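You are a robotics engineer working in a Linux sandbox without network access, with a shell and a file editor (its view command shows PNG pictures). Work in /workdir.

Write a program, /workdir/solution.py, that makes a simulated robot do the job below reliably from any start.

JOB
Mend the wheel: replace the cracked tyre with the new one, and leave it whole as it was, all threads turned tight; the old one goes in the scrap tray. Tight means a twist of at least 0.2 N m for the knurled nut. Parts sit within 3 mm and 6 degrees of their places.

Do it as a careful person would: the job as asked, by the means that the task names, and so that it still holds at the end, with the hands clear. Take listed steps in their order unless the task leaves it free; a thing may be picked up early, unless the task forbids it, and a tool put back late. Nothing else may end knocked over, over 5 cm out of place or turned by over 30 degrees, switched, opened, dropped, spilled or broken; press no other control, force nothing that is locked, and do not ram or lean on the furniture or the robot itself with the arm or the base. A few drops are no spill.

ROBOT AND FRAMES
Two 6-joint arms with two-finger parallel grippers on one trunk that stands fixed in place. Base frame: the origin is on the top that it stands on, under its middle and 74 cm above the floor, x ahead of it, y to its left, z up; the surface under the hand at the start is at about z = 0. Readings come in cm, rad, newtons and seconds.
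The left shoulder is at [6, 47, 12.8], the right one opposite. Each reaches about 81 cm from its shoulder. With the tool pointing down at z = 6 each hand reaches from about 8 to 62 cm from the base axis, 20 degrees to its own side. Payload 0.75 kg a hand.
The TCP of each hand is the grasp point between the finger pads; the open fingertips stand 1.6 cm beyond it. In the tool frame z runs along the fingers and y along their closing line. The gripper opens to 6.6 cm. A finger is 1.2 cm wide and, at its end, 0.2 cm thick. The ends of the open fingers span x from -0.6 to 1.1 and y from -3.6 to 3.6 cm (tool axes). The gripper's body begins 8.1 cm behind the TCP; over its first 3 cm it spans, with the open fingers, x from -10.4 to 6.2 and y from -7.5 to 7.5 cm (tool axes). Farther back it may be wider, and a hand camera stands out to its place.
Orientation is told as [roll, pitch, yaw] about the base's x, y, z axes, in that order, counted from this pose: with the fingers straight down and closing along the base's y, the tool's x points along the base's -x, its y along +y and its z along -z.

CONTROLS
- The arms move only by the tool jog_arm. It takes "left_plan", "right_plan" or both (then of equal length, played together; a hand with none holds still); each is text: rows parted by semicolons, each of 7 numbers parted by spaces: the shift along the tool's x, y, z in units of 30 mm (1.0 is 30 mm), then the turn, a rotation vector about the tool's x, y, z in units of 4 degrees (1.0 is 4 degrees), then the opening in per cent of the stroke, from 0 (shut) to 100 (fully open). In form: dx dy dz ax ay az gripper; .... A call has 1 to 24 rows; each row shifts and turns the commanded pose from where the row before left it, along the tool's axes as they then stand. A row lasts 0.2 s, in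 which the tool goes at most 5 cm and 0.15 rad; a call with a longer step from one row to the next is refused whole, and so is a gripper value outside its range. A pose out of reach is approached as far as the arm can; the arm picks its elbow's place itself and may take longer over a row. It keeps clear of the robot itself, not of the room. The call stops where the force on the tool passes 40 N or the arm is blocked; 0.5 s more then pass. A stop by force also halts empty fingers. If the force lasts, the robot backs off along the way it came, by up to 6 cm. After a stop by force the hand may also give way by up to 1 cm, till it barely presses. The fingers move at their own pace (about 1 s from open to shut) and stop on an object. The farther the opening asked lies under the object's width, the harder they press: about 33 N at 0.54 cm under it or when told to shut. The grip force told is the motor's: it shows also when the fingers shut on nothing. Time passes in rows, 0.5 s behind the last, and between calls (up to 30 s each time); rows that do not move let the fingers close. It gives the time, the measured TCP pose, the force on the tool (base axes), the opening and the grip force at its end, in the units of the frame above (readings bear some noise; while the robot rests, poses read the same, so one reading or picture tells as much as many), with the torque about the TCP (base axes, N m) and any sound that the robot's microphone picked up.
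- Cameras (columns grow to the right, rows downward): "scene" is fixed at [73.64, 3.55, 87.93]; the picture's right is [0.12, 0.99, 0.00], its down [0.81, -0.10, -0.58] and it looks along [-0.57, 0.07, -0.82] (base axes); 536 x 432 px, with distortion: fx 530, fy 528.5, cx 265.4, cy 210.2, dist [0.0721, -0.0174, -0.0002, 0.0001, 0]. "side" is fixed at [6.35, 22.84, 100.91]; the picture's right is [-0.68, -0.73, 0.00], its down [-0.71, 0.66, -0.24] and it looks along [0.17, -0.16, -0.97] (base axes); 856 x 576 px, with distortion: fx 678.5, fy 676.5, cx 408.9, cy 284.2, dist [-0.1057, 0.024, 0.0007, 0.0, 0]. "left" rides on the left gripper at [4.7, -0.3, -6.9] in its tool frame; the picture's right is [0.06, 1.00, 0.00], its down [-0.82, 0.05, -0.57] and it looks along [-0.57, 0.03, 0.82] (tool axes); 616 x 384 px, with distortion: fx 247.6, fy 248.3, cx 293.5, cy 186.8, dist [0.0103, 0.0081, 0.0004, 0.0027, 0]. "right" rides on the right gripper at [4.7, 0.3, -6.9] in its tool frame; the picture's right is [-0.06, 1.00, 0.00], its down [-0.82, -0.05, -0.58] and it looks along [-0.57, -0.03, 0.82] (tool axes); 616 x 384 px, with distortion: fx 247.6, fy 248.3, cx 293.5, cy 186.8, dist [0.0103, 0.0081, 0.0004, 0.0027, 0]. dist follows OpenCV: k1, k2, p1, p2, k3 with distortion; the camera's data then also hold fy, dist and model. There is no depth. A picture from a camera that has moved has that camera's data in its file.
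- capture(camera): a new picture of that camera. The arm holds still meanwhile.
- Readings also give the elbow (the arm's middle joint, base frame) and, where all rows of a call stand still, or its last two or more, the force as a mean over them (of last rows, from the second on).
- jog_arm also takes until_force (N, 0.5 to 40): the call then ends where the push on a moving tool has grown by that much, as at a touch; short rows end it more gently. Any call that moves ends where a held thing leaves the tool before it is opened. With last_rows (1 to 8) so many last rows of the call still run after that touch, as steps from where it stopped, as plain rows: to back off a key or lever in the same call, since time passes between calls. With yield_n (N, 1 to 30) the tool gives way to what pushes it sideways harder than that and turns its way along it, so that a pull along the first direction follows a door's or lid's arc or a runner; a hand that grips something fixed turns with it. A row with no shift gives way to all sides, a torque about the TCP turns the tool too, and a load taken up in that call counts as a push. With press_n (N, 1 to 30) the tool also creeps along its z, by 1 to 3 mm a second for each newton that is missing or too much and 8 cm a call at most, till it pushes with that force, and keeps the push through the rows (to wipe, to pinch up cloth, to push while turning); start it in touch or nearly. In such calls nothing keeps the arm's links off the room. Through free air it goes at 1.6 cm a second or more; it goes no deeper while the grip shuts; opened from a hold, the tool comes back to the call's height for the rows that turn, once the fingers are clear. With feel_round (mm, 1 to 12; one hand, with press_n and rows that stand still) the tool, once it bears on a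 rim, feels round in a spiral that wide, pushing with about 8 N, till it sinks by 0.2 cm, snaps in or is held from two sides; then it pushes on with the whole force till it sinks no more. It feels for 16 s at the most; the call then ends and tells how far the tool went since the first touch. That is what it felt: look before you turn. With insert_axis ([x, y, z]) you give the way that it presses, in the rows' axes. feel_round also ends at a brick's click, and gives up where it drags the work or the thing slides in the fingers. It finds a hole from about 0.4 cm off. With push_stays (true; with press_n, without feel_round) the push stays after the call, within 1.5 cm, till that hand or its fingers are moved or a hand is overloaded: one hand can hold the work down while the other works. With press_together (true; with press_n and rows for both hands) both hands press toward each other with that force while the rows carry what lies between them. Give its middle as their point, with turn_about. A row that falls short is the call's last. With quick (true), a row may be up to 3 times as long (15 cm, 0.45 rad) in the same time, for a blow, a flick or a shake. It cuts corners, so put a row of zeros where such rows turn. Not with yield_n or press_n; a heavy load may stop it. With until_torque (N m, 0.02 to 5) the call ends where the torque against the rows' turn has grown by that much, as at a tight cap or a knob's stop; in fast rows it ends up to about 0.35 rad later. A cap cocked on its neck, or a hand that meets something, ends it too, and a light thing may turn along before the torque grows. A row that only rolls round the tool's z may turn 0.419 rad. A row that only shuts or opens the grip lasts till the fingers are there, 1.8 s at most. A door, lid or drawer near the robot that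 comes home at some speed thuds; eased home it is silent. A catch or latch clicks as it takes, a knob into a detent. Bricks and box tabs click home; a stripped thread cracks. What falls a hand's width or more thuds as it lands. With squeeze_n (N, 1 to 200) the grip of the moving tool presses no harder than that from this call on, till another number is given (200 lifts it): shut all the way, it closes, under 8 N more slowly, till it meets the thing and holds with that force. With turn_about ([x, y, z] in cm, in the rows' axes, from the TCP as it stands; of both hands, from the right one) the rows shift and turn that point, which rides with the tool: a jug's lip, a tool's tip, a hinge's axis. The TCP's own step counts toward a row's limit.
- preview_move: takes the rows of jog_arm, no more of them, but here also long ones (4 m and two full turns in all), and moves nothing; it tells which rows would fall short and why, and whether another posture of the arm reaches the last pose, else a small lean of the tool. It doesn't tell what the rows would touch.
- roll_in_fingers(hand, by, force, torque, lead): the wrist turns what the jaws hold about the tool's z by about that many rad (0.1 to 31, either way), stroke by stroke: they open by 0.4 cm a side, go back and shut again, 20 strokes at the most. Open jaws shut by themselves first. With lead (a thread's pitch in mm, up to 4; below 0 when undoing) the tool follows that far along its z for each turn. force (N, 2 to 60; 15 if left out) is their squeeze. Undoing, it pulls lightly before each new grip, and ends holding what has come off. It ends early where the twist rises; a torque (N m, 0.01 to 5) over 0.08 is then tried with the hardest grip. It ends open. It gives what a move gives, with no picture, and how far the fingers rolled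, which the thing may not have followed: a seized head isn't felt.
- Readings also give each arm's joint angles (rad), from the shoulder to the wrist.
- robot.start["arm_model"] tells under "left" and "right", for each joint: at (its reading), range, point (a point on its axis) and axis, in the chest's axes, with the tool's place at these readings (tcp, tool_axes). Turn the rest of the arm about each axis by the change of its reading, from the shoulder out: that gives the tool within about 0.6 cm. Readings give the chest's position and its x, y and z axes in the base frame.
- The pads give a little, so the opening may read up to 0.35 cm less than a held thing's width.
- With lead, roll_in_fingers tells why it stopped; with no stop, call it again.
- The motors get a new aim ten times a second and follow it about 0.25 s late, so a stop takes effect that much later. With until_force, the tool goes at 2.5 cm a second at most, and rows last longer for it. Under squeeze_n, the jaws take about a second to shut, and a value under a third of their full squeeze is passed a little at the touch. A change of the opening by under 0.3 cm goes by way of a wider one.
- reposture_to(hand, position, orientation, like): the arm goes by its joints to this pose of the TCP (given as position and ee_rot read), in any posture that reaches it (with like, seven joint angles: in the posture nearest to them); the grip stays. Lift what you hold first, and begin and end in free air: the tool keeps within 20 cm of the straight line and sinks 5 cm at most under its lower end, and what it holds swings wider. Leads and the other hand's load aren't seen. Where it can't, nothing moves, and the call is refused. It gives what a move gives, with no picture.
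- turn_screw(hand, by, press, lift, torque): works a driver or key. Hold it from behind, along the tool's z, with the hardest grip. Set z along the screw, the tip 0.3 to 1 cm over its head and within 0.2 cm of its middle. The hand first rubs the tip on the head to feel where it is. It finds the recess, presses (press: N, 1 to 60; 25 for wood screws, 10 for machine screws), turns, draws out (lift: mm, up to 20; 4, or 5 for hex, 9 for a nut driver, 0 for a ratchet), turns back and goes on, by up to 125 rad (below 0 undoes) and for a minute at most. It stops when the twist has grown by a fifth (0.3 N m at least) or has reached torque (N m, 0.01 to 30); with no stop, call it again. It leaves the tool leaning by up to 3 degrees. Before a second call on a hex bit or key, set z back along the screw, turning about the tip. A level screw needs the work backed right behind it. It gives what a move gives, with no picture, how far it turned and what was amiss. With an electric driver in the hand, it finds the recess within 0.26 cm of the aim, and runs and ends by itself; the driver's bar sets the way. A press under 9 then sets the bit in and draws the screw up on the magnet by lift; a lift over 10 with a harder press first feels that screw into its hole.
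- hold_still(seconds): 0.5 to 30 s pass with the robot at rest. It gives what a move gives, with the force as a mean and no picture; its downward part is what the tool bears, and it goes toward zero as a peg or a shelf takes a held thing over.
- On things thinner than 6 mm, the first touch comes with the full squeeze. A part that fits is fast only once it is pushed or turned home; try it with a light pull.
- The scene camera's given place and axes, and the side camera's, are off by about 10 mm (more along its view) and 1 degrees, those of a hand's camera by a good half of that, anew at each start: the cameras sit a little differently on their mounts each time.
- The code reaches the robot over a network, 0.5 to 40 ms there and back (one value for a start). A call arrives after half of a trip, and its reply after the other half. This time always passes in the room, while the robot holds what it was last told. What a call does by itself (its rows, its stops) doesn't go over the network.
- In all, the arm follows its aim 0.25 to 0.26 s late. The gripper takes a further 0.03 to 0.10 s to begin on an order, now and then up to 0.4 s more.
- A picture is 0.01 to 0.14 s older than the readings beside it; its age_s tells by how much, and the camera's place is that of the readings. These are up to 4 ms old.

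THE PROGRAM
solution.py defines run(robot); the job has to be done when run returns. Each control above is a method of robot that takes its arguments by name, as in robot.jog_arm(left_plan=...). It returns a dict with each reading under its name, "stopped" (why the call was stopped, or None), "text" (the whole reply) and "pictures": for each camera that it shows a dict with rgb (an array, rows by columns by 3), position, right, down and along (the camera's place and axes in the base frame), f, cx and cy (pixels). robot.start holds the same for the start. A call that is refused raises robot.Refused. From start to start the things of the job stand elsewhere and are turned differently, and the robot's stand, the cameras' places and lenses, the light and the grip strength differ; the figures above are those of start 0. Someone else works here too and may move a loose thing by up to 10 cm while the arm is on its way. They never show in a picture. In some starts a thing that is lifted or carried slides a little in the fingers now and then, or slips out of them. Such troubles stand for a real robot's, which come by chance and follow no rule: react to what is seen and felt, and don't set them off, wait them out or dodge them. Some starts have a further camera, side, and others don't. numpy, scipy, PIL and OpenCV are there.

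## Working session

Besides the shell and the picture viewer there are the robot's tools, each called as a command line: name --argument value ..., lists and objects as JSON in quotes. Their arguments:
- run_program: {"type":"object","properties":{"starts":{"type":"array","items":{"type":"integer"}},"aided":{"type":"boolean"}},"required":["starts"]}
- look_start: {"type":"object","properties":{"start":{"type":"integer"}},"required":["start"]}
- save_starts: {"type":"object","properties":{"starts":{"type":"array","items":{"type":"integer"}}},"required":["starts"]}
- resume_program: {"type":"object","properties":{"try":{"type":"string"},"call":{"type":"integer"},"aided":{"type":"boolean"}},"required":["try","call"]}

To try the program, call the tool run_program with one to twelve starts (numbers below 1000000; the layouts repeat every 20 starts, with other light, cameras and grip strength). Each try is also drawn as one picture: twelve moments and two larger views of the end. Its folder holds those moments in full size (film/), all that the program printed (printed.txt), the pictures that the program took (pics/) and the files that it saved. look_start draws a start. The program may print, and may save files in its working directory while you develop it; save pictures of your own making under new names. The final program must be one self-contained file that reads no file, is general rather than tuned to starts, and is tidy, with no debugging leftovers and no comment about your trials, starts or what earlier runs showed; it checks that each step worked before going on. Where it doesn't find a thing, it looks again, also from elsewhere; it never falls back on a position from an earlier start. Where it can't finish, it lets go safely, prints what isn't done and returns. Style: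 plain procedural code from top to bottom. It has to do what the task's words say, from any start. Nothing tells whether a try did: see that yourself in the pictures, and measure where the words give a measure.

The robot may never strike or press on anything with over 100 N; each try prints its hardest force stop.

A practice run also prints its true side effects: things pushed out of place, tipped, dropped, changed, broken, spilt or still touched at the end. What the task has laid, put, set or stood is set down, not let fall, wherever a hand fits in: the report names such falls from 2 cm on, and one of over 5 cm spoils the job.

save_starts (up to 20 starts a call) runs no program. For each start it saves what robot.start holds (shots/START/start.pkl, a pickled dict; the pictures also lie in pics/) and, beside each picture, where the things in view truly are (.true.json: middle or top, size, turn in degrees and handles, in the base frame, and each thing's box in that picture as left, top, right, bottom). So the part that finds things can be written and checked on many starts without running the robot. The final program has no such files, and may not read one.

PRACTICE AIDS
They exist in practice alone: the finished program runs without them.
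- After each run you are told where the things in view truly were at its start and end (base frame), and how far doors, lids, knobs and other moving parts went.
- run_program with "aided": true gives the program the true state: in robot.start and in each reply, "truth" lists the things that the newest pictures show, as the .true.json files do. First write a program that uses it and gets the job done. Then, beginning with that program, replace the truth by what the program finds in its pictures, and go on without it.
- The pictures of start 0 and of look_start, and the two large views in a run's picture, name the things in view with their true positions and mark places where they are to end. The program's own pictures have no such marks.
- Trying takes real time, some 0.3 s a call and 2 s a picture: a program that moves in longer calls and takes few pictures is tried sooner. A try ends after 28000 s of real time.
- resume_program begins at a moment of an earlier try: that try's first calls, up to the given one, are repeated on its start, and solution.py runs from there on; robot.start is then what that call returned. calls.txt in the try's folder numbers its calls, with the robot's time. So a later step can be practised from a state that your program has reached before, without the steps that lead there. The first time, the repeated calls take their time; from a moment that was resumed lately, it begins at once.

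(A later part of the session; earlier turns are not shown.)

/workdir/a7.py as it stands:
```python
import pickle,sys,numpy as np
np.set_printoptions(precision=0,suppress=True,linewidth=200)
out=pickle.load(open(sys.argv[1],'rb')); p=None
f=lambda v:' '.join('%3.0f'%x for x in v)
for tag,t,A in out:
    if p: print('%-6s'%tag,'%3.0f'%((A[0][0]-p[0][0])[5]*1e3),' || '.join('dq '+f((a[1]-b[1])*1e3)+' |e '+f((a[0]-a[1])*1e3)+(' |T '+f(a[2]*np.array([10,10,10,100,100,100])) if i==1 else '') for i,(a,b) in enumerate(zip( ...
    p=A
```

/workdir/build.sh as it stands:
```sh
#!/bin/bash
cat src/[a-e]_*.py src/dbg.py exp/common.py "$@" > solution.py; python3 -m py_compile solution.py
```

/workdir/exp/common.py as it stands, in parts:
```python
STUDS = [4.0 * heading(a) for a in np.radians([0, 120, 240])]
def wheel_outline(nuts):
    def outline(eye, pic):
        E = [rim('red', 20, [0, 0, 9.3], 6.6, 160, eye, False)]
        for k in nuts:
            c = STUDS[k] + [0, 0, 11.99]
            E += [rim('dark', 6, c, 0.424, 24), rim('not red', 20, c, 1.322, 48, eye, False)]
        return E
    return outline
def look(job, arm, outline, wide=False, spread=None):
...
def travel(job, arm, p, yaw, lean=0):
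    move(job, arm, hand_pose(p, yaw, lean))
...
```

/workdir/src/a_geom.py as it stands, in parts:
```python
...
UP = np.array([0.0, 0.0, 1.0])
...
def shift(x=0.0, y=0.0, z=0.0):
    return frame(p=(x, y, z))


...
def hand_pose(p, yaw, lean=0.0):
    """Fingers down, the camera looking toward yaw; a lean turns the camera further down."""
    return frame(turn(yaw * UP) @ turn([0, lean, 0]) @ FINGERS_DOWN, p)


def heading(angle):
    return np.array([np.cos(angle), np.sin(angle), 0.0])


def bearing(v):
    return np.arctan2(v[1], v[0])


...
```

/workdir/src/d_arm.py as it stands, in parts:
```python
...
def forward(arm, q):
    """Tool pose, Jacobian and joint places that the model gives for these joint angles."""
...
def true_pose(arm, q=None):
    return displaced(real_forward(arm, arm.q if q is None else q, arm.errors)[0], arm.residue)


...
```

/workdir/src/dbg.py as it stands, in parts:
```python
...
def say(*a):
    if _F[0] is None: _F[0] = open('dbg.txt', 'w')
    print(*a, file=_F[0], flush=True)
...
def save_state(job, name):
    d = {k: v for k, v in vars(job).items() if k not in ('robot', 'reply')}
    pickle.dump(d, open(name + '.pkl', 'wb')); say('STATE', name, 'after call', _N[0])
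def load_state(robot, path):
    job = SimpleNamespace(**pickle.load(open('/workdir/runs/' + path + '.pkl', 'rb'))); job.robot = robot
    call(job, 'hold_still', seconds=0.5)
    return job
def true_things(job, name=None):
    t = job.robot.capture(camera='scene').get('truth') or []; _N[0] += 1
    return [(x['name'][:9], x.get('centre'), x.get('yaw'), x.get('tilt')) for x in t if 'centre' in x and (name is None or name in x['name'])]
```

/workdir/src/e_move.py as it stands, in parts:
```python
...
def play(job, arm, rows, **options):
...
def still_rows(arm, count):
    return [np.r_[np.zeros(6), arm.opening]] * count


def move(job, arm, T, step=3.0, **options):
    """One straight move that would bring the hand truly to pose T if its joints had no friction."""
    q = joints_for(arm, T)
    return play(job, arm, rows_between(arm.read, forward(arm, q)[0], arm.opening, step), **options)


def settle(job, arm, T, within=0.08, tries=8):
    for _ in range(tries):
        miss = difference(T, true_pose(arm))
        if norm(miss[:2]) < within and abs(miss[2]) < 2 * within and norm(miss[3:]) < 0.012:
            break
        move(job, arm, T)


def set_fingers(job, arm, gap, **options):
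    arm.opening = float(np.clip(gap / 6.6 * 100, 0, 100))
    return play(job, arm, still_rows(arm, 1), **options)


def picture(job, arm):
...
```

```bash
cd /workdir; python3 a7.py runs/008_start7/out.pkl
```

```text
small    2 dq   3  -1   9   0  -5   1 |e   0   7   0   9   2  -4 || dq  -1  -3   9   2  -4  -0 |e   2 -15  10  -5  -1  -0 |T  -2  -1 -10 -10 -78  -0
small    2 dq   6   3  -0   0   3   6 |e  -4   6   3  11   1  -8 || dq  -0  -0   6   2  -1  -2 |e   4 -13   6  -5   3   3 |T   0  -3 -20   1 -129   5
small    2 dq   0   4   1   5  -2  -1 |e  -2   4   4   8   4  -5 || dq   1   1  -1   2   2   1 |e   5 -12   9  -5   3   5 |T   1  -2 -15  -1 -96  -3
small    2 dq   0  -0   2   0   2   0 |e  -0   7   4  10   5  -3 || dq   2  -1   4  -1   6   3 |e   5  -9   7  -2  -1   3 |T   2   0 -10   6 -86  -3
small    2 dq   5  -0   3   0  -2   4 |e  -3   9   3  11   8  -6 || dq   5  -1   7   0  -2   5 |e   2  -5   3   0   4   1 |T  -3  -4 -14 -16 -79   1
small    2 dq   4   6  -1  -1  10   4 |e  -5   4   5  14  -0  -8 || dq   0   2  -1   9   3  -2 |e   4  -5   6  -7   3   4 |T  -1  -3 -15 -13 -97  -1
small    2 dq  -0   1   2   6   1  -0 |e  -3   5   5  10   1  -6 || dq  -1  -2   6  -0  -2  -1 |e   7  -1   2  -5   6   7 |T   4  -1 -11  15 -90  -3
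small    2 dq   3   0   1   0   0   3 |e  -4   7   6  12   2  -6 || dq   3   1   2   0   2   3 |e   6  -0   1  -3   7   6 |T  -4  -5 -16 -25 -99  -6
small    2 dq  -0   5   3   6   9  -1 |e  -2   4   4   7  -4  -3 || dq   3  -0   4   2   1   3 |e   5   2  -1  -3   8   6 |T  -1  -1  -7 -16 -52  -5
small    2 dq   3   0   2  -2   0   6 |e  -3   5   4  11  -3  -6 || dq   3  -0  -0   0   4   2 |e   4   4   1  -1   5   5 |T  -2  -7 -12 -17 -52  -2
small   -2 dq   0  -0   0   0  -0   0 |e  -5   3   2   9  -5  -9 || dq   0  -1   1   0  -0   0 |e   2   3  -2  -3   4   3 |T  -1  -2  -1 -10  -2  -0
small   -2 dq  -3  -0   1  -0  -0  -3 |e  -4   2  -1   7  -6  -8 || dq   0   0  -1  -0   2   0 |e   0   1  -4  -5  -0   1 |T   2  -1   2  14  13   3
small   -2 dq  -2   0  -0  -0  -4  -0 |e  -4  -1  -2   5  -5 -10 || dq  -1   1  -1  -0  -2  -1 |e  -1  -2  -5  -7  -1   0 |T  -1   3  -4  -6 -40  -2
small   -2 dq  -1   1  -2  -7   1  -1 |e  -6  -3  -2  11  -7 -10 || dq  -3  -0  -0  -0  -2  -3 |e   1  -4  -6  -9  -1   2 |T   3   9  15  13  53   1
small   -2 dq  -3  -1  -0   1  -6  -1 |e  -4  -5  -4   7  -3 -11 || dq  -1  -0   0  -2  -5  -1 |e  -1  -5  -9  -9   2   1 |T  -2   5  -2  -5 -34   1
small   -2 dq  -2   0  -2  -0   0  -2 |e  -4  -7  -4   5  -5 -11 || dq  -2   1  -2  -0   1  -0 |e  -1  -8  -9 -11  -1  -1 |T  -1   6   8   2  33  -1
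small   -2 dq  -3  -1  -1  -0  -2  -2 |e  -4  -8  -5   4  -5 -10 || dq  -2  -0  -2  -7  -5  -1 |e  -0 -10  -9  -6   2  -2 |T  -1   8   5   2   5   2
small   -2 dq   0   1  -7  -7   2  -0 |e  -6 -11   0   9  -9 -12 || dq  -0  -1  -4   0  -1  -1 |e  -2 -11  -7  -8   1  -3 |T  -1   8   8  -1   5  -1
small   -2 dq   0  -1   1  -0  -4   0 |e  -8 -12  -3   7  -8 -14 || dq  -5   0  -4  -3   1  -1 |e   0 -13  -5  -7  -2  -4 |T  -1   8   6   4   2   3
small   -2 dq  -6  -2  -0  -1  -5  -6 |e  -4 -13  -4   6  -4 -10 || dq  -0  -2  -0  -2  -6  -7 |e  -1 -13  -7  -7   2   0 |T   4   9  -3  20 -59   1
small   -2 dq  -1  -1  -3  -5  -1  -2 |e  -5 -14  -4   9  -5 -10 || dq  -4   0  -1   0  -2  -0 |e   1 -15  -8  -9   1  -1 |T   1  13   4   7 -44  -0
small   -2 dq   0  -3   1  -2  -4   1 |e  -7 -12  -7  10  -3 -13 || dq  -1   0  -3  -5   2  -3 |e   0 -17  -8  -6  -3  -1 |T   2  13   4   6 -35  -1
small   -2 dq  -3  -1  -2  -0   0  -3 |e  -7 -14  -7   8  -5 -12 || dq  -3  -2  -1   0  -4  -3 |e   1 -18  -9  -8  -1   0 |T   0  12   7   3  -5   2
small   -2 dq  -3  -1  -4  -0  -2  -3 |e  -6 -15  -4   6  -5 -12 || dq  -1  -1  -3   0  -2  -1 |e   0 -19  -8 -10  -2  -1 |T   0   7   4   5   3   3
small   -2 dq  -3  -1  -1  -0  -3  -1 |e  -4 -16  -6   4  -5 -12 || dq  -2  -2  -3  -4  -3  -2 |e  -0 -19  -7  -8  -0  -0 |T   3  11   5  18  -9   1
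small   -2 dq  -1  -0  -6  -5   0  -5 |e  -6 -18  -2   8  -7  -9 || dq  -2  -1  -4   0  -1  -1 |e  -0 -21  -5 -10  -2  -2 |T   4  11   6  21 -10   2
small    2 dq   0  -1   1  -0  -3   0 |e  -4 -14  -1  10  -2  -8 || dq  -0  -3  -0   0   0  -0 |e   2 -16  -3  -8   0   1 |T  -1   5  -6   1 -63   3
small    2 dq  -0   0  -1   0   0  -0 |e  -1 -13   2  12  -0  -5 || dq  -0  -2   1   0  -3  -0 |e   4 -12  -2  -6   6   3 |T   1   0  -8   4 -72   2
small    2 dq   1   0  -0   5   2   2 |e  -1 -11   4   9  -0  -6 || dq   0  -0   0  -0   0   0 |e   6 -10   0  -4   8   5 |T   1   2 -15   3 -123   1
small    2 dq   0  -0   0  -0  -0   0 |e   1  -9   6  11   2  -4 || dq   2  -0   0   4   2   1 |e   6  -7   2  -6   8   6 |T  -2   1 -11  -6 -98   2
small    2 dq   1   0   4   5   3  -1 |e   2  -7   4   7   1  -1 || dq   2   1  -1  -0   9   2 |e   6  -7   5  -4   0   6 |T  -3  -3 -11 -18 -66   2
small    2 dq   6  -0   1  -1   1   6 |e  -2  -4   5  10   2  -5 || dq   4  -2  11  -0  -4   2 |e   5  -3  -4  -2   7   6 |T   0   1 -11  -4 -76  -4
small    2 dq   3  -0   4   0   2   1 |e  -2  -2   4  12   2  -4 || dq   1   1  -1   3   9   1 |e   6  -2  -1  -3  -1   7 |T  -2   2   0 -13  -8  -1
small    2 dq   1  -0   1   5   0   1 |e  -1   0   5   9   4  -3 || dq   3  -1   3   2  -1   1 |e   5   1  -2  -3   2   9 |T   1   5   9  -1  32  -2
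small    2 dq   3   0   5   0   2   3 |e  -2   2   2  11   3  -3 || dq   3   1  -1   0   2   5 |e   4   3   1  -1   2   6 |T   2  -5  -4   4  -5  -1
small    2 dq   3   1   1   0   4   2 |e  -3   3   3  12   1  -3 || dq   1  -0   3  -0  -0  -1 |e   4   5   1   1   4   8 |T   0  -9 -15  -2 -61  -5
small    2 dq   6   1   0   1   3   6 |e  -7   4   4  13   0  -7 || dq   3   0  -0   3   5   4 |e   3   6   3   0   1   6 |T   2  -1   3   1  18  -4
small    2 dq   0   0   3   4   1  -1 |e  -5   6   4  10   1  -5 || dq  -0   0  -0   6  -0  -0 |e   6   8   5  -4   3   8 |T  -0  -9  -8  -5 -21  -1
small    2 dq  -0   1   2   0  -0  -0 |e  -2   7   3  12   3  -2 || dq   5   1   2   0   1   5 |e   3   9   5  -2   5   6 |T   0  -7  -3  -2   7  -2
small    2 dq  -0   3   2   6   4   4 |e  -0   6   3   8   2  -4 || dq   1   6  -0   3  10   1 |e   4   5   8  -3  -3   7 |T  -5 -10 -11 -29 -23   0
hold     0 dq   1   2  -0  -2   2   2 |e  -2   4   3  10  -1  -5 || dq  -0   0   2  -0  -3  -0 |e   4   4   6  -3  -1   7 |T  -0  -4  -6  -3 -22   2
hold     0 dq   0   1  -1   0   1   0 |e  -2   3   4  10  -2  -6 || dq   0  -0   1   0  -1  -0 |e   4   5   4  -3   0   7 |T  -2  -4  -4 -13   2  -3
hold     0 dq  -0  -0   1  -0  -1  -0 |e  -2   3   3  10  -2  -6 || dq   1   0   1   0  -1   0 |e   4   4   3  -3   1   7 |T  -1  -4  -5  -4 -15   2
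big     10 dq   2   3  -0   7   9   8 |e   1   5   8  12  -1  -4 || dq   2   0   1   9   5   8 |e   6   9   7  -2   6   8 |T  -1  -9 -10 -12 -40  -2
hold     0 dq   0  -0   2   0  -1   0 |e   1   6   7  12   1  -4 || dq   2   0   4   0  -1   1 |e   4   9   3  -3   6   7 |T  -2  -6  -4  -9 -14  -4
big     10 dq   6   5   5   6   8  14 |e   0   5   7  17   3  -8 || dq   5   6   0   8  12  11 |e   4   8   8  -0   5   6 |T  -2  -8  -5 -15  -6   3
hold     0 dq  -1   0   1   5   0  -2 |e   1   5   6  12   2  -6 || dq   0   1  -0   0   1   0 |e   4   7   8  -1   4   6 |T  -4 -10  -4 -25  11  -4
big    -10 dq  -2   0  -0  -1  -2  -9 |e  -2  -0   1   3  -6  -7 || dq  -2  -0   2  -2  -3  -4 |e   1   2   1  -8  -3  -0 |T   5  -2   3  28  46   3
hold     0 dq  -0  -1   1  -6  -2  -1 |e  -1   0  -0   9  -4  -5 || dq  -1   0  -0  -0  -3  -6 |e   1   2   2  -8  -0   6 |T   1  -3  -6   7 -16   1
big    -10 dq   1   1  -1 -10  -7  -5 |e  -7  -6  -4   9  -7 -11 || dq  -2   0  -0 -10  -4  -1 |e  -2  -3  -3  -8  -6  -3 |T  -2   5  12  -3  71   3
hold     0 dq  -0   0  -2  -0   1  -0 |e  -7  -6  -2   9  -8 -11 || dq  -0  -0  -0  -0  -1  -0 |e  -2  -3  -3  -8  -5  -3 |T   1   3  10   9  60   3
big    -10 dq  -4  -1  -1  -9 -16  -9 |e  -8 -10  -6   8  -3 -11 || dq  -7  -1  -2  -8 -14 -12 |e   0  -7  -6 -10  -1  -2 |T   1   6   6   7  23   0
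hold     0 dq  -1  -1  -0  -0  -1  -1 |e  -7 -10  -6   8  -2 -11 || dq   0  -0  -0  -2  -2   1 |e   0  -7  -6  -8   1  -2 |T  -2   0   1  -3  17   4
big     20 dq   1  -1   1  17  19  15 |e   1   1   3  12  -1  -5 || dq   6  -0   0  15  18  10 |e   4   3   4  -3   4   8 |T  -1  -3  -3 -14 -15  -4
hold     0 dq   1   1  -1  -1   2   1 |e   0   0   4  12  -3  -6 || dq   0   1  -1   0   2   1 |e   4   3   5  -3   2   7 |T   1  -3  -2   2  -5   1
big     20 dq  11   3   6  18  17  16 |e  -1   7   8  14  -0  -2 || dq   9   5   4  19  20  15 |e   4   7  11  -1   2  12 |T  -3  -7  -7 -20 -23  -2
hold     0 dq   1   0   1   0   1   1 |e  -2   7   7  14  -1  -3 || dq   0  -0   1   0  -0   0 |e   4   8   9  -1   2  12 |T  -3  -4  -5 -19 -22  -3
big    -20 dq -10  -1   1  -9 -16 -15 |e  -1  -2  -4   3  -6  -7 || dq  -4   1  -0 -14 -13 -10 |e  -2  -3  -0  -7  -5   2 |T   4   5   2  23  -8   1
hold     0 dq   1  -1  -0  -2  -1   0 |e  -2  -2  -4   5  -5  -7 || dq   0   0  -1  -1   1  -1 |e  -2  -3   1  -6  -6   4 |T   2   3   2  15   2   2
big    -20 dq  -8   1 -10 -20 -16 -23 |e  -4 -12  -4   5  -9  -5 || dq -12  -0  -4 -18 -19 -18 |e   0 -13  -5  -8  -7   2 |T  -1  12   8  -3   6   1
hold     0 dq  -0   0  -2  -0   0  -0 |e  -4 -12  -3   5 -10  -4 || dq   0  -0  -1  -2  -0   1 |e  -0 -12  -4  -6  -7   1 |T   1   9   6   9   5  -3
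big    -20 dq  -9  -7  -5 -22 -23 -14 |e  -5 -16  -7   7  -7 -11 || dq -10 -10  -1 -17 -25 -16 |e  -0 -12 -13  -9  -2  -3 |T   1   8   4  15 -10   4
hold     0 dq  -1  -3  -0  -2  -4  -0 |e  -4 -13  -7   9  -3 -11 || dq  -0  -0  -2   0   1  -0 |e   0 -12 -11  -9  -3  -3 |T  -2  13   8  -3  -2   2
big     40 dq  15   1  10  38  34  33 |e   1   6   4  11   3  -4 || dq  14  -2  14  32  28  26 |e   6  10  -5  -0   9  11 |T   0  -6 -11   1 -57  -0
hold     0 dq   0  -0   1   0   1   0 |e   0   6   2  11   2  -4 || dq   0   0   1   0   1   0 |e   5   9  -5  -0   8  11 |T   1  -3  -7  -1 -39  -1
big    -40 dq -13  -0 -14 -36 -28 -30 |e  -6 -13  -3   7 -10 -15 || dq -19   0 -13 -29 -32 -33 |e   5 -11 -13 -12  -0   4 |T   1   9   0  10 -33   2
hold     0 dq  -0  -1  -1  -0  -1  -0 |e  -6 -13  -3   7  -9 -15 || dq   0  -1  -1  -3  -4   1 |e   4  -9 -11  -9   4   3 |T  -4   8  -2 -11 -51  -0
big     40 dq  15   1  10  33  32  36 |e  -2   6   8  14  -1 -11 || dq  19  -1   6  36  40  31 |e   5  12   3  -4   4  12 |T   2  -4  -9   5 -54  -1
hold     0 dq  -0   1   2   2   0  -2 |e  -1   6   5  12  -1  -9 || dq   0   1  -0  -0   1  -1 |e   5  11   3  -4   3  13 |T  -3  -6  -8 -13 -32   1
big    -80 dq -39 -18 -28 -70 -72 -85 |e  -3 -17  -6   2 -10  -4 || dq -35 -18 -23 -75 -74 -70 |e  -0 -11 -14  -9  -3   3 |T   0   8   3  10 -12   7
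hold     0 dq   1  -0  -1  -2  -1   1 |e  -4 -16  -5   4  -9  -5 || dq  -1  -1  -2   0  -2  -0 |e   1 -10 -12 -10  -1   3 |T  -2  10   7  -1   4   2
big     80 dq  33  19  22  74  72  72 |e   3   4  12  10  -1   3 || dq  37  15  30  73  68  72 |e   4  15  -2  -2  10  11 |T   1  -9 -10  -3 -36  -5
hold     0 dq   1  -1   5   0  -1   4 |e   2   5   8  10   0  -1 || dq   0  -0   1   0  -0   0 |e   4  15  -3  -2  11  11 |T  -0  -4  -3  -5 -11  -0
dither  20 dq  13  17  18  21  20  27 |e  -0  -3   0   9   0  -8 || dq  10  25   5  20  28  25 |e   3  -0   2  -2   2   6 |T   1  -0  -5   9 -42  -1
dither -20 dq  -5  -0 -12 -20 -17 -19 |e  -6 -13   2   9  -2  -9 || dq  -8  -0  -9 -17 -16 -19 |e   2 -10   1  -5  -1   6 |T  -2   6   3  -8 -11   2
dither  20 dq   8  -1  16  21  14  20 |e  -4  -2  -3   8   3 -10 || dq   9   0   9  20  14  24 |e   3  -0   1  -5   5   2 |T  -0  -2 -12   4 -73  -3
dither -20 dq -11  -2 -12 -22 -15 -23 |e  -3 -10  -2   9  -1  -7 || dq -11  -4  -6 -17 -15 -23 |e   4  -6  -3  -8  -0   5 |T  -1   3  -4  -1 -33   3
```

```bash
cd /workdir; cat >> exp/common.py <<'EOF'
def roll_rows(arm, q6):
    """Rows that turn the wrist alone to the joint angle q6."""
    J = forward(arm, arm.q)[1]
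    angle = (q6 - arm.q[5]) * np.sign(J[3:, 5] @ arm.read[:3, 2])
    n = int(np.ceil(abs(angle) / 0.41))
    return [np.r_[0, 0, 0, 0, 0, np.degrees(angle) / n / 4, arm.opening]] * n
def ccw(arm): return np.sign(forward(arm, arm.q)[1][5, 5])
def yaw_of(T): return bearing(-T[:3, 0])
def upright(arm, p): return hand_pose(p, yaw_of(true_pose(arm)))
def open_row(arm, gap):
    arm.opening = gap / 6.6 * 100
    return still_rows(arm, 1)
def unscrew(job, arm, k, nuts, turns=6.3, span=2.6):
    W = job.wheel[:3, 3]; c = W + STUDS[k]; yaw = bearing(W - arm.shoulder)
    arm.opening = 4.4 / 6.6 * 100
    travel(job, arm, c + 15.5 * UP, yaw); settle(job, arm, hand_pose(c + 14.5 * UP, yaw), .2, 3)
    look(job, arm, wheel_outline(nuts))
    s = ccw(arm); done = 0
    play(job, arm, roll_rows(arm, -s * span))
    while True:
        settle(job, arm, upright(arm, c + (11.9 + done / 2 / np.pi * .125) * UP), .15, 5)
        set_fingers(job, arm, 0, squeeze_n=25 if done == 0 else 12)
        q = arm.q[5]
        last = turns * 2 * np.pi - done < 2 * span
        play(job, arm, roll_rows(arm, s * span if not last else max(q * s + turns * 2 * np.pi - done, 0) * s))
        done += s * (arm.q[5] - q)
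        say('done', done, arm.q)
        if last: break
        play(job, arm, open_row(arm, 4.0) + roll_rows(arm, -s * span))
    picture(job, arm)
    say(true_things(job, 'nut'))
    T = true_pose(arm)
    move(job, arm, shift(z=3.5) @ T, step=.4, until_force=15)
    picture(job, arm)
    say(true_things(job, 'nut'))
def put(job, arm, p, yaw, gap, tcp_z):
    T = true_pose(arm); p = np.array(p, float)
    move(job, arm, shift(z=max(0, 17 - T[2, 3])) @ T)
    travel(job, arm, p + 17 * UP, yaw)
    travel(job, arm, p + (tcp_z + 2) * UP, yaw)
    settle(job, arm, hand_pose(p + (tcp_z + 1) * UP, yaw), .3, 3)
    picture(job, arm)
    move(job, arm, hand_pose(p + (tcp_z - 1) * UP, yaw), step=.15, until_force=4)
    picture(job, arm)
    set_fingers(job, arm, gap)
    travel(job, arm, p + (tcp_z + 5) * UP, yaw)
    picture(job, arm)
    travel(job, arm, p + 17 * UP, yaw)
    picture(job, arm)
EOF
cat > exp/e6.py <<'EOF'


def run(robot):
    job = load_state(robot, '005_start7/s0')
    W = job.wheel[:3, 3]
    arm = job.arms['left']
    nuts = [0, 1, 2]
    for k, p in ((1, [12, 16, 0]), (2, [12, 22, 0]), (0, [8, 19, 0])):
        t = time.time()
        unscrew(job, arm, k, nuts); nuts.remove(k)
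        put(job, arm, p, -np.pi / 2, 4.4, 2.6)
        say(true_things(job, 'nut'), time.time() - t)
        save_state(job, 'n%d' % len(nuts))
    yaw = bearing(W - arm.shoulder)
    arm.opening = 100
    for d, z, lean, dy in ((0, 17, 0, 0), (0, 14, 0, 1), (-5, 14, 0, 0), (-11, 12, 0, 0), (-11, 10, -.4, 0)):
        travel(job, arm, W + d * heading(yaw) + z * UP, yaw + dy, lean)
        look(job, arm, wheel_outline([]))
    travel(job, arm, W - 11 * heading(yaw) + 17 * UP, yaw)
    save_state(job, 'bare')
EOF
./build.sh exp/e6.py
```

```text
(no output)
```

resume_program --try "runs/005_start7" --call 24 --aided true

```text
start 7: the program ran to its end; ended at 298 s after 169 calls; force stops 0; side effects: none; picture: runs/009_start7/film.png
truly, at the start (base frame, cm): new tyre middle [23.5, -26.5, 1.5], turned 144.0 degrees; clamp plate middle [26.5, 5.5, 9.9], turned -90.0 degrees; knurled nut middle [30.5, 5.5, 10.7], turned -90.0 degrees; knurled nut middle [24.5, 9.0, 10.7], turned -90.0 degrees; knurled nut middle [24.5, 2.0, 10.7], turned -90.0 degrees; cracked tyre middle [26.5, 5.5, 7.3], turned -90.0 degrees; scrap top [29.0, 33.5, 0.4], turned -90.0 degrees; scrap tray middle [29.0, 33.5, 1.5], turned -90.0 degrees; leaflet middle [53.3, 6.0, 13.3], turned -86.0 degrees
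truly, at the end (base frame, cm): new tyre middle [23.5, -26.5, 1.5], turned 144.0 degrees; clamp plate middle [26.5, 5.5, 9.9], turned -90.0 degrees; knurled nut middle [7.9, 18.8, 1.4], turned -62.0 degrees; knurled nut middle [11.7, 15.6, 1.4], turned -61.0 degrees; knurled nut middle [11.7, 21.5, 1.4], turned -49.0 degrees; cracked tyre middle [26.5, 5.5, 7.3], turned -90.0 degrees; scrap top [29.0, 33.5, 0.4], turned -90.0 degrees; scrap tray middle [29.0, 33.5, 1.5], turned -90.0 degrees; leaflet middle [53.3, 6.0, 13.3], turned -86.0 degrees
```

```bash
cd /workdir; awk '/STATE n2/{exit} {print}' runs/009_start7/dbg.txt | cut -c1-200; grep -A1 'knurled\|STATE' runs/009_start7/dbg.txt | grep 'knurled\|STATE' | tail -10; tail -16 runs/009_start7/dbg.txt | grep look
```

```text
#1 t=22.5 hold r [ 22.29 -27.6   23.88] yaw 57.4 lean [-0.32  0.33] F [2.6 1.9 2.5] Tz 0.01 gap 6.56 0.1 {'seconds': 0.5}  
#2 t=24.4 jog_ l [24.08  9.41 15.74] yaw -63.5 lean [-0.05  0.68] F [-2.   3.5 -1.1] Tz -0.03 gap 4.39 0.0   
#3 t=25.2 jog_ l [24.55  8.58 14.87] yaw -63.7 lean [ 0.28 -0.55] F [0.1 1.4 1.1] Tz -0.01 gap 4.39 0.1   
#4 t=25.9 jog_ l [24.49  8.92 14.16] yaw -63.6 lean [ 0.07 -0.08] F [ 1.5 -2.1  1.6] Tz 0.0 gap 4.39 0.1   
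#5 picture left
   look 149 0.70 [-0.03  0.01  0.01  0.02  0.11  0.02]
#6 t=27.9 jog_ l [24.51  8.99 14.15] yaw 145.1 lean [-0.21  0.04] F [-0.4  0.  -0.2] Tz -0.02 gap 4.39 0.0   
#7 t=28.6 jog_ l [24.62  8.97 12.45] yaw 144.9 lean [ 0.31 -0.41] F [ 0.7 -0.1  1.9] Tz -0.01 gap 4.39 0.0   
#8 t=29.4 jog_ l [24.54  8.91 11.84] yaw 144.9 lean [0.06 0.14] F [0.1 0.  0.9] Tz -0.03 gap 4.39 0.0   
#9 t=30.7 jog_ l [24.53  8.96 11.74] yaw 145.0 lean [0.06 0.15] F [-1.   3.   4.2] Tz -0.03 gap 2.58 23.4 {'squeeze_n': 25}  
#10 t=33.8 jog_ l [24.5   8.96 11.81] yaw 82.4 lean [-0.12 -0.08] F [ 1.5 -0.7  9.6] Tz 0.03 gap 2.58 22.2   
done 5.186337218006454 [ 1.15  0.28  1.58 -0.08  1.3   2.59]
#11 t=37.8 jog_ l [24.5   9.   11.52] yaw 146.1 lean [-0.12  0.24] F [-0.2  2.6 -0.6] Tz -0.01 gap 3.99 0.0   
#12 t=38.5 jog_ l [24.44  9.07 11.53] yaw 146.1 lean [-0.32  0.44] F [-0.7  0.7 -0.9] Tz -0.03 gap 3.99 0.1   
#13 t=39.2 jog_ l [24.45  9.06 11.68] yaw 146.0 lean [-0.26  0.53] F [ 1.4 -1.1 -1.3] Tz 0.01 gap 3.99 0.1   
#14 t=39.9 jog_ l [24.51  8.98 11.77] yaw 146.0 lean [-0.23  0.37] F [ 0.6 -1.3 -1.7] Tz 0.01 gap 3.99 0.0   
#15 t=41.7 jog_ l [24.56  8.91 11.92] yaw 146.0 lean [-0.05  0.24] F [ 0.6 -2.  -0.4] Tz 0.03 gap 2.6 10.2 {'squeeze_n': 12}  
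#16 t=44.8 jog_ l [24.49  8.91 11.99] yaw 82.6 lean [-0.11  0.28] F [-0.2  0.2  0.2] Tz -0.02 gap 2.6 9.9   
done 10.363010506153163 [ 1.15  0.29  1.57 -0.08  1.31  2.59]
#17 t=48.4 jog_ l [24.51  8.88 12.04] yaw 146.1 lean [ 0.04 -0.02] F [-0.6 -1.6 -1.9] Tz 0.01 gap 4.01 0.0   
#18 t=50.3 jog_ l [24.61  8.89 12.05] yaw 145.7 lean [ 0.19 -0.07] F [ 0.5 -0.8 -1.2] Tz -0.04 gap 2.63 9.6 {'squeeze_n': 12}  
#19 t=53.5 jog_ l [24.51  8.9  12.11] yaw 82.7 lean [ 0.08 -0.03] F [-0.4 -1.   0. ] Tz -0.04 gap 2.56 9.5   
done 15.546526654498521 [ 1.15  0.28  1.57 -0.09  1.3   2.59]
#20 t=57.0 jog_ l [24.5   8.86 12.15] yaw 145.5 lean [ 0.05 -0.19] F [-0.8  1.  -1.4] Tz -0.03 gap 3.96 0.1   
#21 t=58.8 jog_ l [24.61  8.93 12.17] yaw 145.5 lean [ 0.2  -0.09] F [-0.1  1.9 -0.2] Tz -0.02 gap 2.56 9.6 {'squeeze_n': 12}  
#22 t=61.9 jog_ l [24.5   8.89 12.24] yaw 82.0 lean [ 0.1  -0.13] F [-0.2 -1.3  0.5] Tz -0.06 gap 2.56 9.3   
done 20.722452739728837 [ 1.15  0.28  1.57 -0.08  1.31  2.58]
#23 t=65.4 jog_ l [24.56  8.76 12.28] yaw 146.2 lean [ 0.3  -0.54] F [ 1.2 -3.   0.4] Tz 0.01 gap 3.93 0.1   
#24 t=66.1 jog_ l [24.46  9.02 12.26] yaw 146.2 lean [-0.08  0.12] F [-0.2 -0.6 -0.4] Tz 0.0 gap 3.93 0.1   
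#25 t=67.9 jog_ l [24.45  9.03 12.26] yaw 146.2 lean [-0.08  0.12] F [ 1.  -3.5 -0.6] Tz 0.01 gap 2.58 10.0 {'squeeze_n': 12}  
#26 t=71.0 jog_ l [24.51  9.03 12.37] yaw 82.4 lean [-0.    0.13] F [-1.2  2.4  0.4] Tz -0.04 gap 2.57 10.3   
done 25.891491025016656 [ 1.15  0.28  1.57 -0.09  1.31  2.59]
#27 t=74.5 jog_ l [24.52  8.97 12.38] yaw 146.0 lean [0.1  0.06] F [ 1.2 -1.3 -0.6] Tz -0.01 gap 3.96 0.0   
#28 t=76.4 jog_ l [24.51  8.96 12.39] yaw 145.9 lean [0.1  0.05] F [-0.5  1.  -0.2] Tz 0.02 gap 2.59 9.4 {'squeeze_n': 12}  
#29 t=79.6 jog_ l [24.49  8.96 12.48] yaw 82.2 lean [ 0.1 -0. ] F [-0.6 -0.4  1.9] Tz -0.01 gap 2.59 10.0   
done 31.063100050687915 [ 1.15  0.28  1.56 -0.09  1.32  2.59]
#30 t=83.1 jog_ l [24.47  8.97 12.49] yaw 146.3 lean [-0.03  0.01] F [ 0.3 -0.2  0.5] Tz 0.01 gap 4.0 0.0   
#31 t=84.8 jog_ l [24.49  8.98 12.5 ] yaw 145.5 lean [ 0.08 -0.02] F [-0.7  0.9  0.5] Tz -0.05 gap 2.64 10.0 {'squeeze_n': 12}  
#32 t=88.0 jog_ l [24.49  9.01 12.58] yaw 82.5 lean [-0.04 -0.09] F [-0.3 -0.3  3. ] Tz -0.01 gap 2.59 9.9   
done 36.243558444847054 [ 1.15  0.27  1.56 -0.08  1.32  2.59]
#33 t=91.5 jog_ l [24.54  9.   12.48] yaw 146.0 lean [-0.03 -0.14] F [-0.8  0.6 -1. ] Tz -0.01 gap 4.03 0.0   
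#34 t=93.4 jog_ l [24.47  8.99 12.51] yaw 145.5 lean [0.12 0.03] F [-0.4  0.9  1.1] Tz 0.01 gap 2.63 9.6 {'squeeze_n': 12}  
#35 t=95.7 jog_ l [24.53  8.94 12.54] yaw -23.1 lean [ 0.06 -0.29] F [ 1.9 -3.4  4.5] Tz 0.01 gap 2.63 9.7   
done 39.580240180633076 [ 1.15  0.27  1.56 -0.08  1.31  0.74]
#36 picture left
[('knurled n', [30.5, 5.5, 10.7], -90.0, 0), ('knurled n', [24.5, 9.0, 11.4], 7.0, 0), ('knurled n', [24.5, 2.0, 10.7], -90.0, 0)]
#38 t=98.1 jog_ l [24.4   9.12 15.06] yaw -22.9 lean [-0.45  0.99] F [ 0.6 -1.  -3.6] Tz -0.02 gap 2.63 9.6 {'until_force': 15}  
#39 picture left
[('knurled n', [30.5, 5.5, 10.7], -90.0, 0), ('knurled n', [24.4, 9.2, 14.0], 7.0, 2), ('knurled n', [24.5, 2.0, 10.7], -90.0, 0)]
#41 t=98.9 jog_ l [24.38  9.12 17.  ] yaw -22.9 lean [-0.44  0.96] F [ 0.3 -1.1 -1.7] Tz 0.0 gap 2.63 9.9   
#42 t=101.4 jog_ l [12.12 15.74 17.41] yaw -89.7 lean [ 0.7  -0.51] F [ 0.5 -4.7  0.5] Tz 0.01 gap 2.63 10.2   
#43 t=103.0 jog_ l [12.05 15.84  5.27] yaw -89.9 lean [ 0.42 -1.11] F [ 0.  -0.9  1.4] Tz -0.02 gap 2.63 9.8   
#44 t=103.7 jog_ l [11.94 16.02  3.63] yaw -90.4 lean [ 0.01 -0.32] F [ 0.8 -1.1  1.8] Tz -0.02 gap 2.63 9.8   
#45 picture left
#46 t=106.6 jog_ l [11.94 15.92  2.38] yaw -90.2 lean [0.01 0.  ] F [ 1.  -1.1  3. ] Tz 0.03 gap 2.63 9.6 {'until_force': 4} stopped in row 12 (left hand): the force on the tool changed by as much as 
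#47 picture left
#48 t=107.7 jog_ l [11.94 15.92  2.37] yaw -90.2 lean [0.01 0.  ] F [ 0.3 -1.6  0.2] Tz 0.03 gap 4.43 0.1   
#49 t=108.7 jog_ l [11.91 16.19  7.  ] yaw -90.4 lean [-0.33  0.95] F [ 0.  -0.4 -2.4] Tz 0.01 gap 4.43 0.0   
#50 picture left
#51 t=110.0 jog_ l [12.02 15.98 16.95] yaw -89.8 lean [0.03 0.14] F [ 0.2 -0.2 -2.3] Tz 0.0 gap 4.43 0.0   
#52 picture left
[('knurled n', [30.5, 5.5, 10.7], -90.0, 0), ('knurled n', [11.7, 15.6, 1.4], -61.0, 0), ('knurled n', [24.5, 2.0, 10.7], -90.0, 0)] 147.45854210853577
STATE n2 after call 53
[('knurled n', [30.5, 5.5, 10.7], -90.0, 0), ('knurled n', [11.7, 15.6, 1.4], -61.0, 0), ('knurled n', [24.5, 2.0, 11.4], 11.0, 0)]
[('knurled n', [30.5, 5.5, 10.7], -90.0, 0), ('knurled n', [11.7, 15.6, 1.4], -61.0, 0), ('knurled n', [24.5, 2.2, 13.7], 11.0, 1)]
[('knurled n', [30.5, 5.5, 10.7], -90.0, 0), ('knurled n', [11.7, 15.6, 1.4], -61.0, 0), ('knurled n', [11.7, 21.5, 1.4], -49.0, 0)] 147.98172903060913
STATE n1 after call 105
[('knurled n', [30.5, 5.5, 11.5], 9.0, 0), ('knurled n', [11.7, 15.6, 1.4], -61.0, 0), ('knurled n', [11.7, 21.5, 1.4], -49.0, 0)]
[('knurled n', [30.6, 5.5, 14.3], 10.0, 1), ('knurled n', [11.7, 15.6, 1.4], -61.0, 0), ('knurled n', [11.7, 21.5, 1.4], -49.0, 0)]
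[('knurled n', [7.9, 18.8, 1.4], -62.0, 0), ('knurled n', [11.7, 15.6, 1.4], -61.0, 0), ('knurled n', [11.7, 21.5, 1.4], -49.0, 0)] 139.43864750862122
STATE n0 after call 158
STATE bare after call 169
   look 117 1.00 [ 0.02 -0.07  0.05  0.06 -0.1   0.  ]
   look 96 1.00 [ 0.04 -0.   -0.   -0.06  0.29  0.  ]
   look 71 0.99 [ 0.04 -0.2  -0.01 -0.04  0.21  0.  ]
   look 97 0.94 [-0.19  0.16 -0.   -0.47 -0.48 -0.  ]
   look 67 0.68 [-0.14 -0.01  0.04  0.02  0.28 -0.  ]
```

```bash
cd /workdir && ls && ls src exp runs && cat build.sh && cat src/a_geom.py src/b_pic.py
```

```text
D.pkl
D2.pkl
__pycache__
a1.py
a2.py
a3.py
a4.py
a5.py
a6.py
a7.py
build.sh
exp
g0.npy
g1.npy
mont.py
mounts.pkl
pics
runs
shots
solution.py
src
start0
v
vis0.py
exp:
base.py
common.py
e1.py
e2.py
e3.py
e4.py
e5.py
e6.py

runs:
002_start0
003_start0
004_start0
004_start1
004_start18
004_start4
004_start7
004_start9
005_start7
006_start7
007_start3
007_start7
008_start7
009_start7

src:
a_geom.py
b_pic.py
c_fingers.py
d_arm.py
dbg.py
e_move.py
#!/bin/bash
cat src/[a-e]_*.py src/dbg.py exp/common.py "$@" > solution.py; python3 -m py_compile solution.py
from types import SimpleNamespace

import cv2
import numpy as np
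from numpy.linalg import inv, norm
from scipy.spatial.transform import Rotation

UP = np.array([0.0, 0.0, 1.0])
FINGERS_DOWN = np.diag([-1.0, 1.0, -1.0])


# ---------------------------------------------------------------- poses (4 x 4, cm and rad)

def frame(R=np.eye(3), p=(0, 0, 0)):
    T = np.eye(4)
    T[:3, :3], T[:3, 3] = R, p
    return T


def shift(x=0.0, y=0.0, z=0.0):
    return frame(p=(x, y, z))


def turn(rotvec):
    return cv2.Rodrigues(np.array(rotvec, float))[0]


def turn_of(R):
    return Rotation.from_matrix(R).as_rotvec()


def twist(v):
    return frame(turn(v[3:]), v[:3])


def untwist(T):
    return np.r_[T[:3, 3], turn_of(T[:3, :3])]


def apply(T, points):
    return np.asarray(points) @ T[:3, :3].T + T[:3, 3]


def difference(A, B):
    """Shift and turn, in the axes both are given in, that take pose B to pose A."""
    return np.r_[A[:3, 3] - B[:3, 3], turn_of(A[:3, :3] @ B[:3, :3].T)]


def displaced(T, d):
    return frame(turn(d[3:]) @ T[:3, :3], T[:3, 3] + d[:3])


def flat(p, yaw=0.0):
    return frame(turn(yaw * UP), p)


def hand_pose(p, yaw, lean=0.0):
    """Fingers down, the camera looking toward yaw; a lean turns the camera further down."""
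    return frame(turn(yaw * UP) @ turn([0, lean, 0]) @ FINGERS_DOWN, p)


def heading(angle):
    return np.array([np.cos(angle), np.sin(angle), 0.0])


def bearing(v):
    return np.arctan2(v[1], v[0])


def wrapped(angle, period=2 * np.pi):
    return (angle + period / 2) % period - period / 2


def tilt_of(T):
    return np.arccos(min(1.0, abs(T[2, 2])))


# ---------------------------------------------------------------- pictures

def camera_pose(pic):
    u, _, vt = np.linalg.svd(np.array([pic["right"], pic["down"], pic["along"]]).T)
    return frame(u @ vt, pic["position"])


def project(pic, points):
    """Pixels of points that are given in the camera's frame."""
    k1, k2, p1, p2, k3 = pic.get("dist", np.zeros(5))
    z = np.maximum(points[..., 2], 1e-2)
    x, y = points[..., 0] / z, points[..., 1] / z
    r2 = np.minimum(x * x + y * y, 3.0)
    s = 1 + r2 * (k1 + r2 * (k2 + r2 * k3))
    u = x * s + 2 * p1 * x * y + p2 * (r2 + 2 * np.minimum(x * x, 3.0))
    v = y * s + p1 * (r2 + 2 * np.minimum(y * y, 3.0)) + 2 * p2 * x * y
    return np.stack([pic["f"] * u + pic["cx"], pic.get("fy", pic["f"]) * v + pic["cy"]], -1)


def sample(image, uv):
    shape = uv.shape[:-1]
    uv = np.clip(uv, -1e4, 1e4).astype("f4").reshape(shape[0], -1, 2)
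    values = cv2.remap(image, uv, None, cv2.INTER_LINEAR, borderMode=cv2.BORDER_REPLICATE)
    return values.reshape(shape + image.shape[2:])


def in_picture(pic, uv, margin=2):
    rows, columns = pic["rgb"].shape[:2]
    u, v = uv[..., 0], uv[..., 1]
    return (u > margin) & (u < columns - 1 - margin) & (v > margin) & (v < rows - 1 - margin)


def layers(pic):
    """The picture as single values in which the parts' edges stand out."""
    if "layers" not in pic:
        r, g, b = cv2.split(cv2.GaussianBlur(pic["rgb"].astype("f4"), (0, 0), 0.6))
        light = (r + g + b) / 3
        pic["layers"] = {"light": light, "dark": -light, "red": r - g, "not red": g - r,
                         "blue": b - r, "not blue": r - b}
    return pic["layers"]


def find_edges(image, uv, normal, reach):
    """How far along each normal the image falls most steeply, and by how much."""
    steps = np.arange(-reach - 1.5, reach + 1.51, 0.5)
    values = sample(image, uv[:, None] + normal[:, None] * steps[None, :, None])
    fall, steps = values[:, :-4] - values[:, 4:], steps[2:-2]
    peak = (fall[:, 1:-1] >= fall[:, :-2]) & (fall[:, 1:-1] > fall[:, 2:])
    score = np.where(peak, fall[:, 1:-1], 0) * np.exp(-0.5 * (steps[1:-1] / (1.2 * reach)) ** 2)
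    i, k = np.arange(len(uv)), np.argmax(score, 1) + 1
    a, b, c = fall[i, k - 1], fall[i, k], fall[i, k + 1]
    fine = np.clip(0.5 * (a - c) / np.minimum(a - 2 * b + c, -1e-6), -1, 1)
    return steps[k] + 0.5 * fine, np.where(peak[i, k - 1], b, 0)


def edge(layer, least, points, along, outward):
    """A piece of outline: the layer falls by at least `least` across it, going outward."""
    return SimpleNamespace(layer=layer, least=least, points=points,
                           along=np.broadcast_to(along, points.shape),
                           outward=np.broadcast_to(outward, points.shape))


def circle(centre, radius, count):
    angles = (np.arange(count) + 0.5) * 2 * np.pi / count
    outward = np.c_[np.cos(angles), np.sin(angles), np.zeros(count)]
    return np.asarray(centre, float) + radius * outward, outward


def rim(layer, least, centre, radius, count, eye=None, facing=None):
    """A level circle; with `facing`, only the part whose wall faces the eye, or faces away."""
    points, outward = circle(centre, radius, count)
    if facing is not None:
        keep = (np.sum((eye - points) * outward, 1) > 0) == facing
        points, outward = points[keep], outward[keep]
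    return edge(layer, least, points, np.cross(UP, outward), outward)


def match_edges(pic, T, edges, reach):
    """Model points, their edge normals, the edge pixels found, and how many were looked for."""
    found, sought = [(np.zeros((0, 3)), np.zeros((0, 2)), np.zeros((0, 2)))], 0
    for e in edges:
        if len(e.points) == 0:
            continue
        uv = project(pic, apply(T, e.points))
        along = project(pic, apply(T, e.points + 0.01 * e.along)) - uv
        normal = np.c_[along[:, 1], -along[:, 0]] / (norm(along, axis=1)[:, None] + 1e-12)
        outward = project(pic, apply(T, e.points + 0.01 * e.outward)) - uv
        normal *= np.sign(np.sum(outward * normal, 1))[:, None]
        offset, fall = find_edges(layers(pic)[e.layer], uv, normal, reach)
        pixel = uv + normal * offset[:, None]
        seen, good = in_picture(pic, uv), in_picture(pic, pixel) & (fall > e.least)
        if "hidden" in pic:
            seen &= sample(pic["hidden"], uv) == 0
            good &= sample(pic["hidden"], pixel) == 0
        good &= seen
        sought += seen.sum()
        found.append((e.points[good], normal[good], pixel[good]))
    return [np.concatenate(part) for part in zip(*found)] + [sought]


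def fit_pose(views, outline, guess, spread, reaches):
    """Pose of a thing whose outline(eye, pic) lies on the edges in all (picture, camera pose) views.

    `spread` tells how far it may be from the guess: shifts and turns in the thing's own axes.
    """
    T = guess
    prior = np.diag(1 / np.asarray(spread, float) ** 2)
    for reach in reaches:
        matches = []
        for pic, camera in views:
            seen = inv(camera) @ T
            matches.append(match_edges(pic, seen, outline(inv(seen)[:3, 3], pic), reach))
        scale = max(0.35, reach / 5)
        for _ in range(4):
            info, pull, misses = np.zeros((6, 6)), np.zeros(6), []
            for (pic, camera), (points, normal, pixel, _) in zip(views, matches):
                seen = inv(camera) @ T
                uv = project(pic, apply(seen, points))
                slope = np.stack([np.sum((project(pic, apply(seen, points + 1e-4 * axis)) - uv) * normal, 1)
                                  for axis in np.eye(3)], 1) * 1e4
                J = np.c_[slope, np.cross(points, slope)]
                miss = np.sum((uv - pixel) * normal, 1)
                weight = 1 / (1 + (miss / scale) ** 2) ** 2 / (2.5 * scale) ** 2
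                info += J.T @ (J * weight[:, None])
                pull += J.T @ (weight * miss)
                misses.append(miss)
            T = T @ twist(-np.linalg.solve(info + prior, pull + prior @ untwist(inv(guess) @ T)))
    hits = int(np.sum(np.abs(np.concatenate(misses)) < 0.9))
    sought = sum(m[3] for m in matches)
    return SimpleNamespace(pose=T, hits=hits, share=hits / max(sought, 1), info=info)


def hide(pic, points, grow=2):
    """Marks as hidden what lies behind the hull of these points of the camera's frame."""
    mask = pic.setdefault("hidden", np.zeros(pic["rgb"].shape[:2], "u1"))
    hull = cv2.convexHull(np.clip(project(pic, points), -3000, 3000).round().astype("i4"))
    cv2.fillConvexPoly(mask, hull, 255)
    cv2.polylines(mask, [hull], True, 255, 2 * grow + 1)
```

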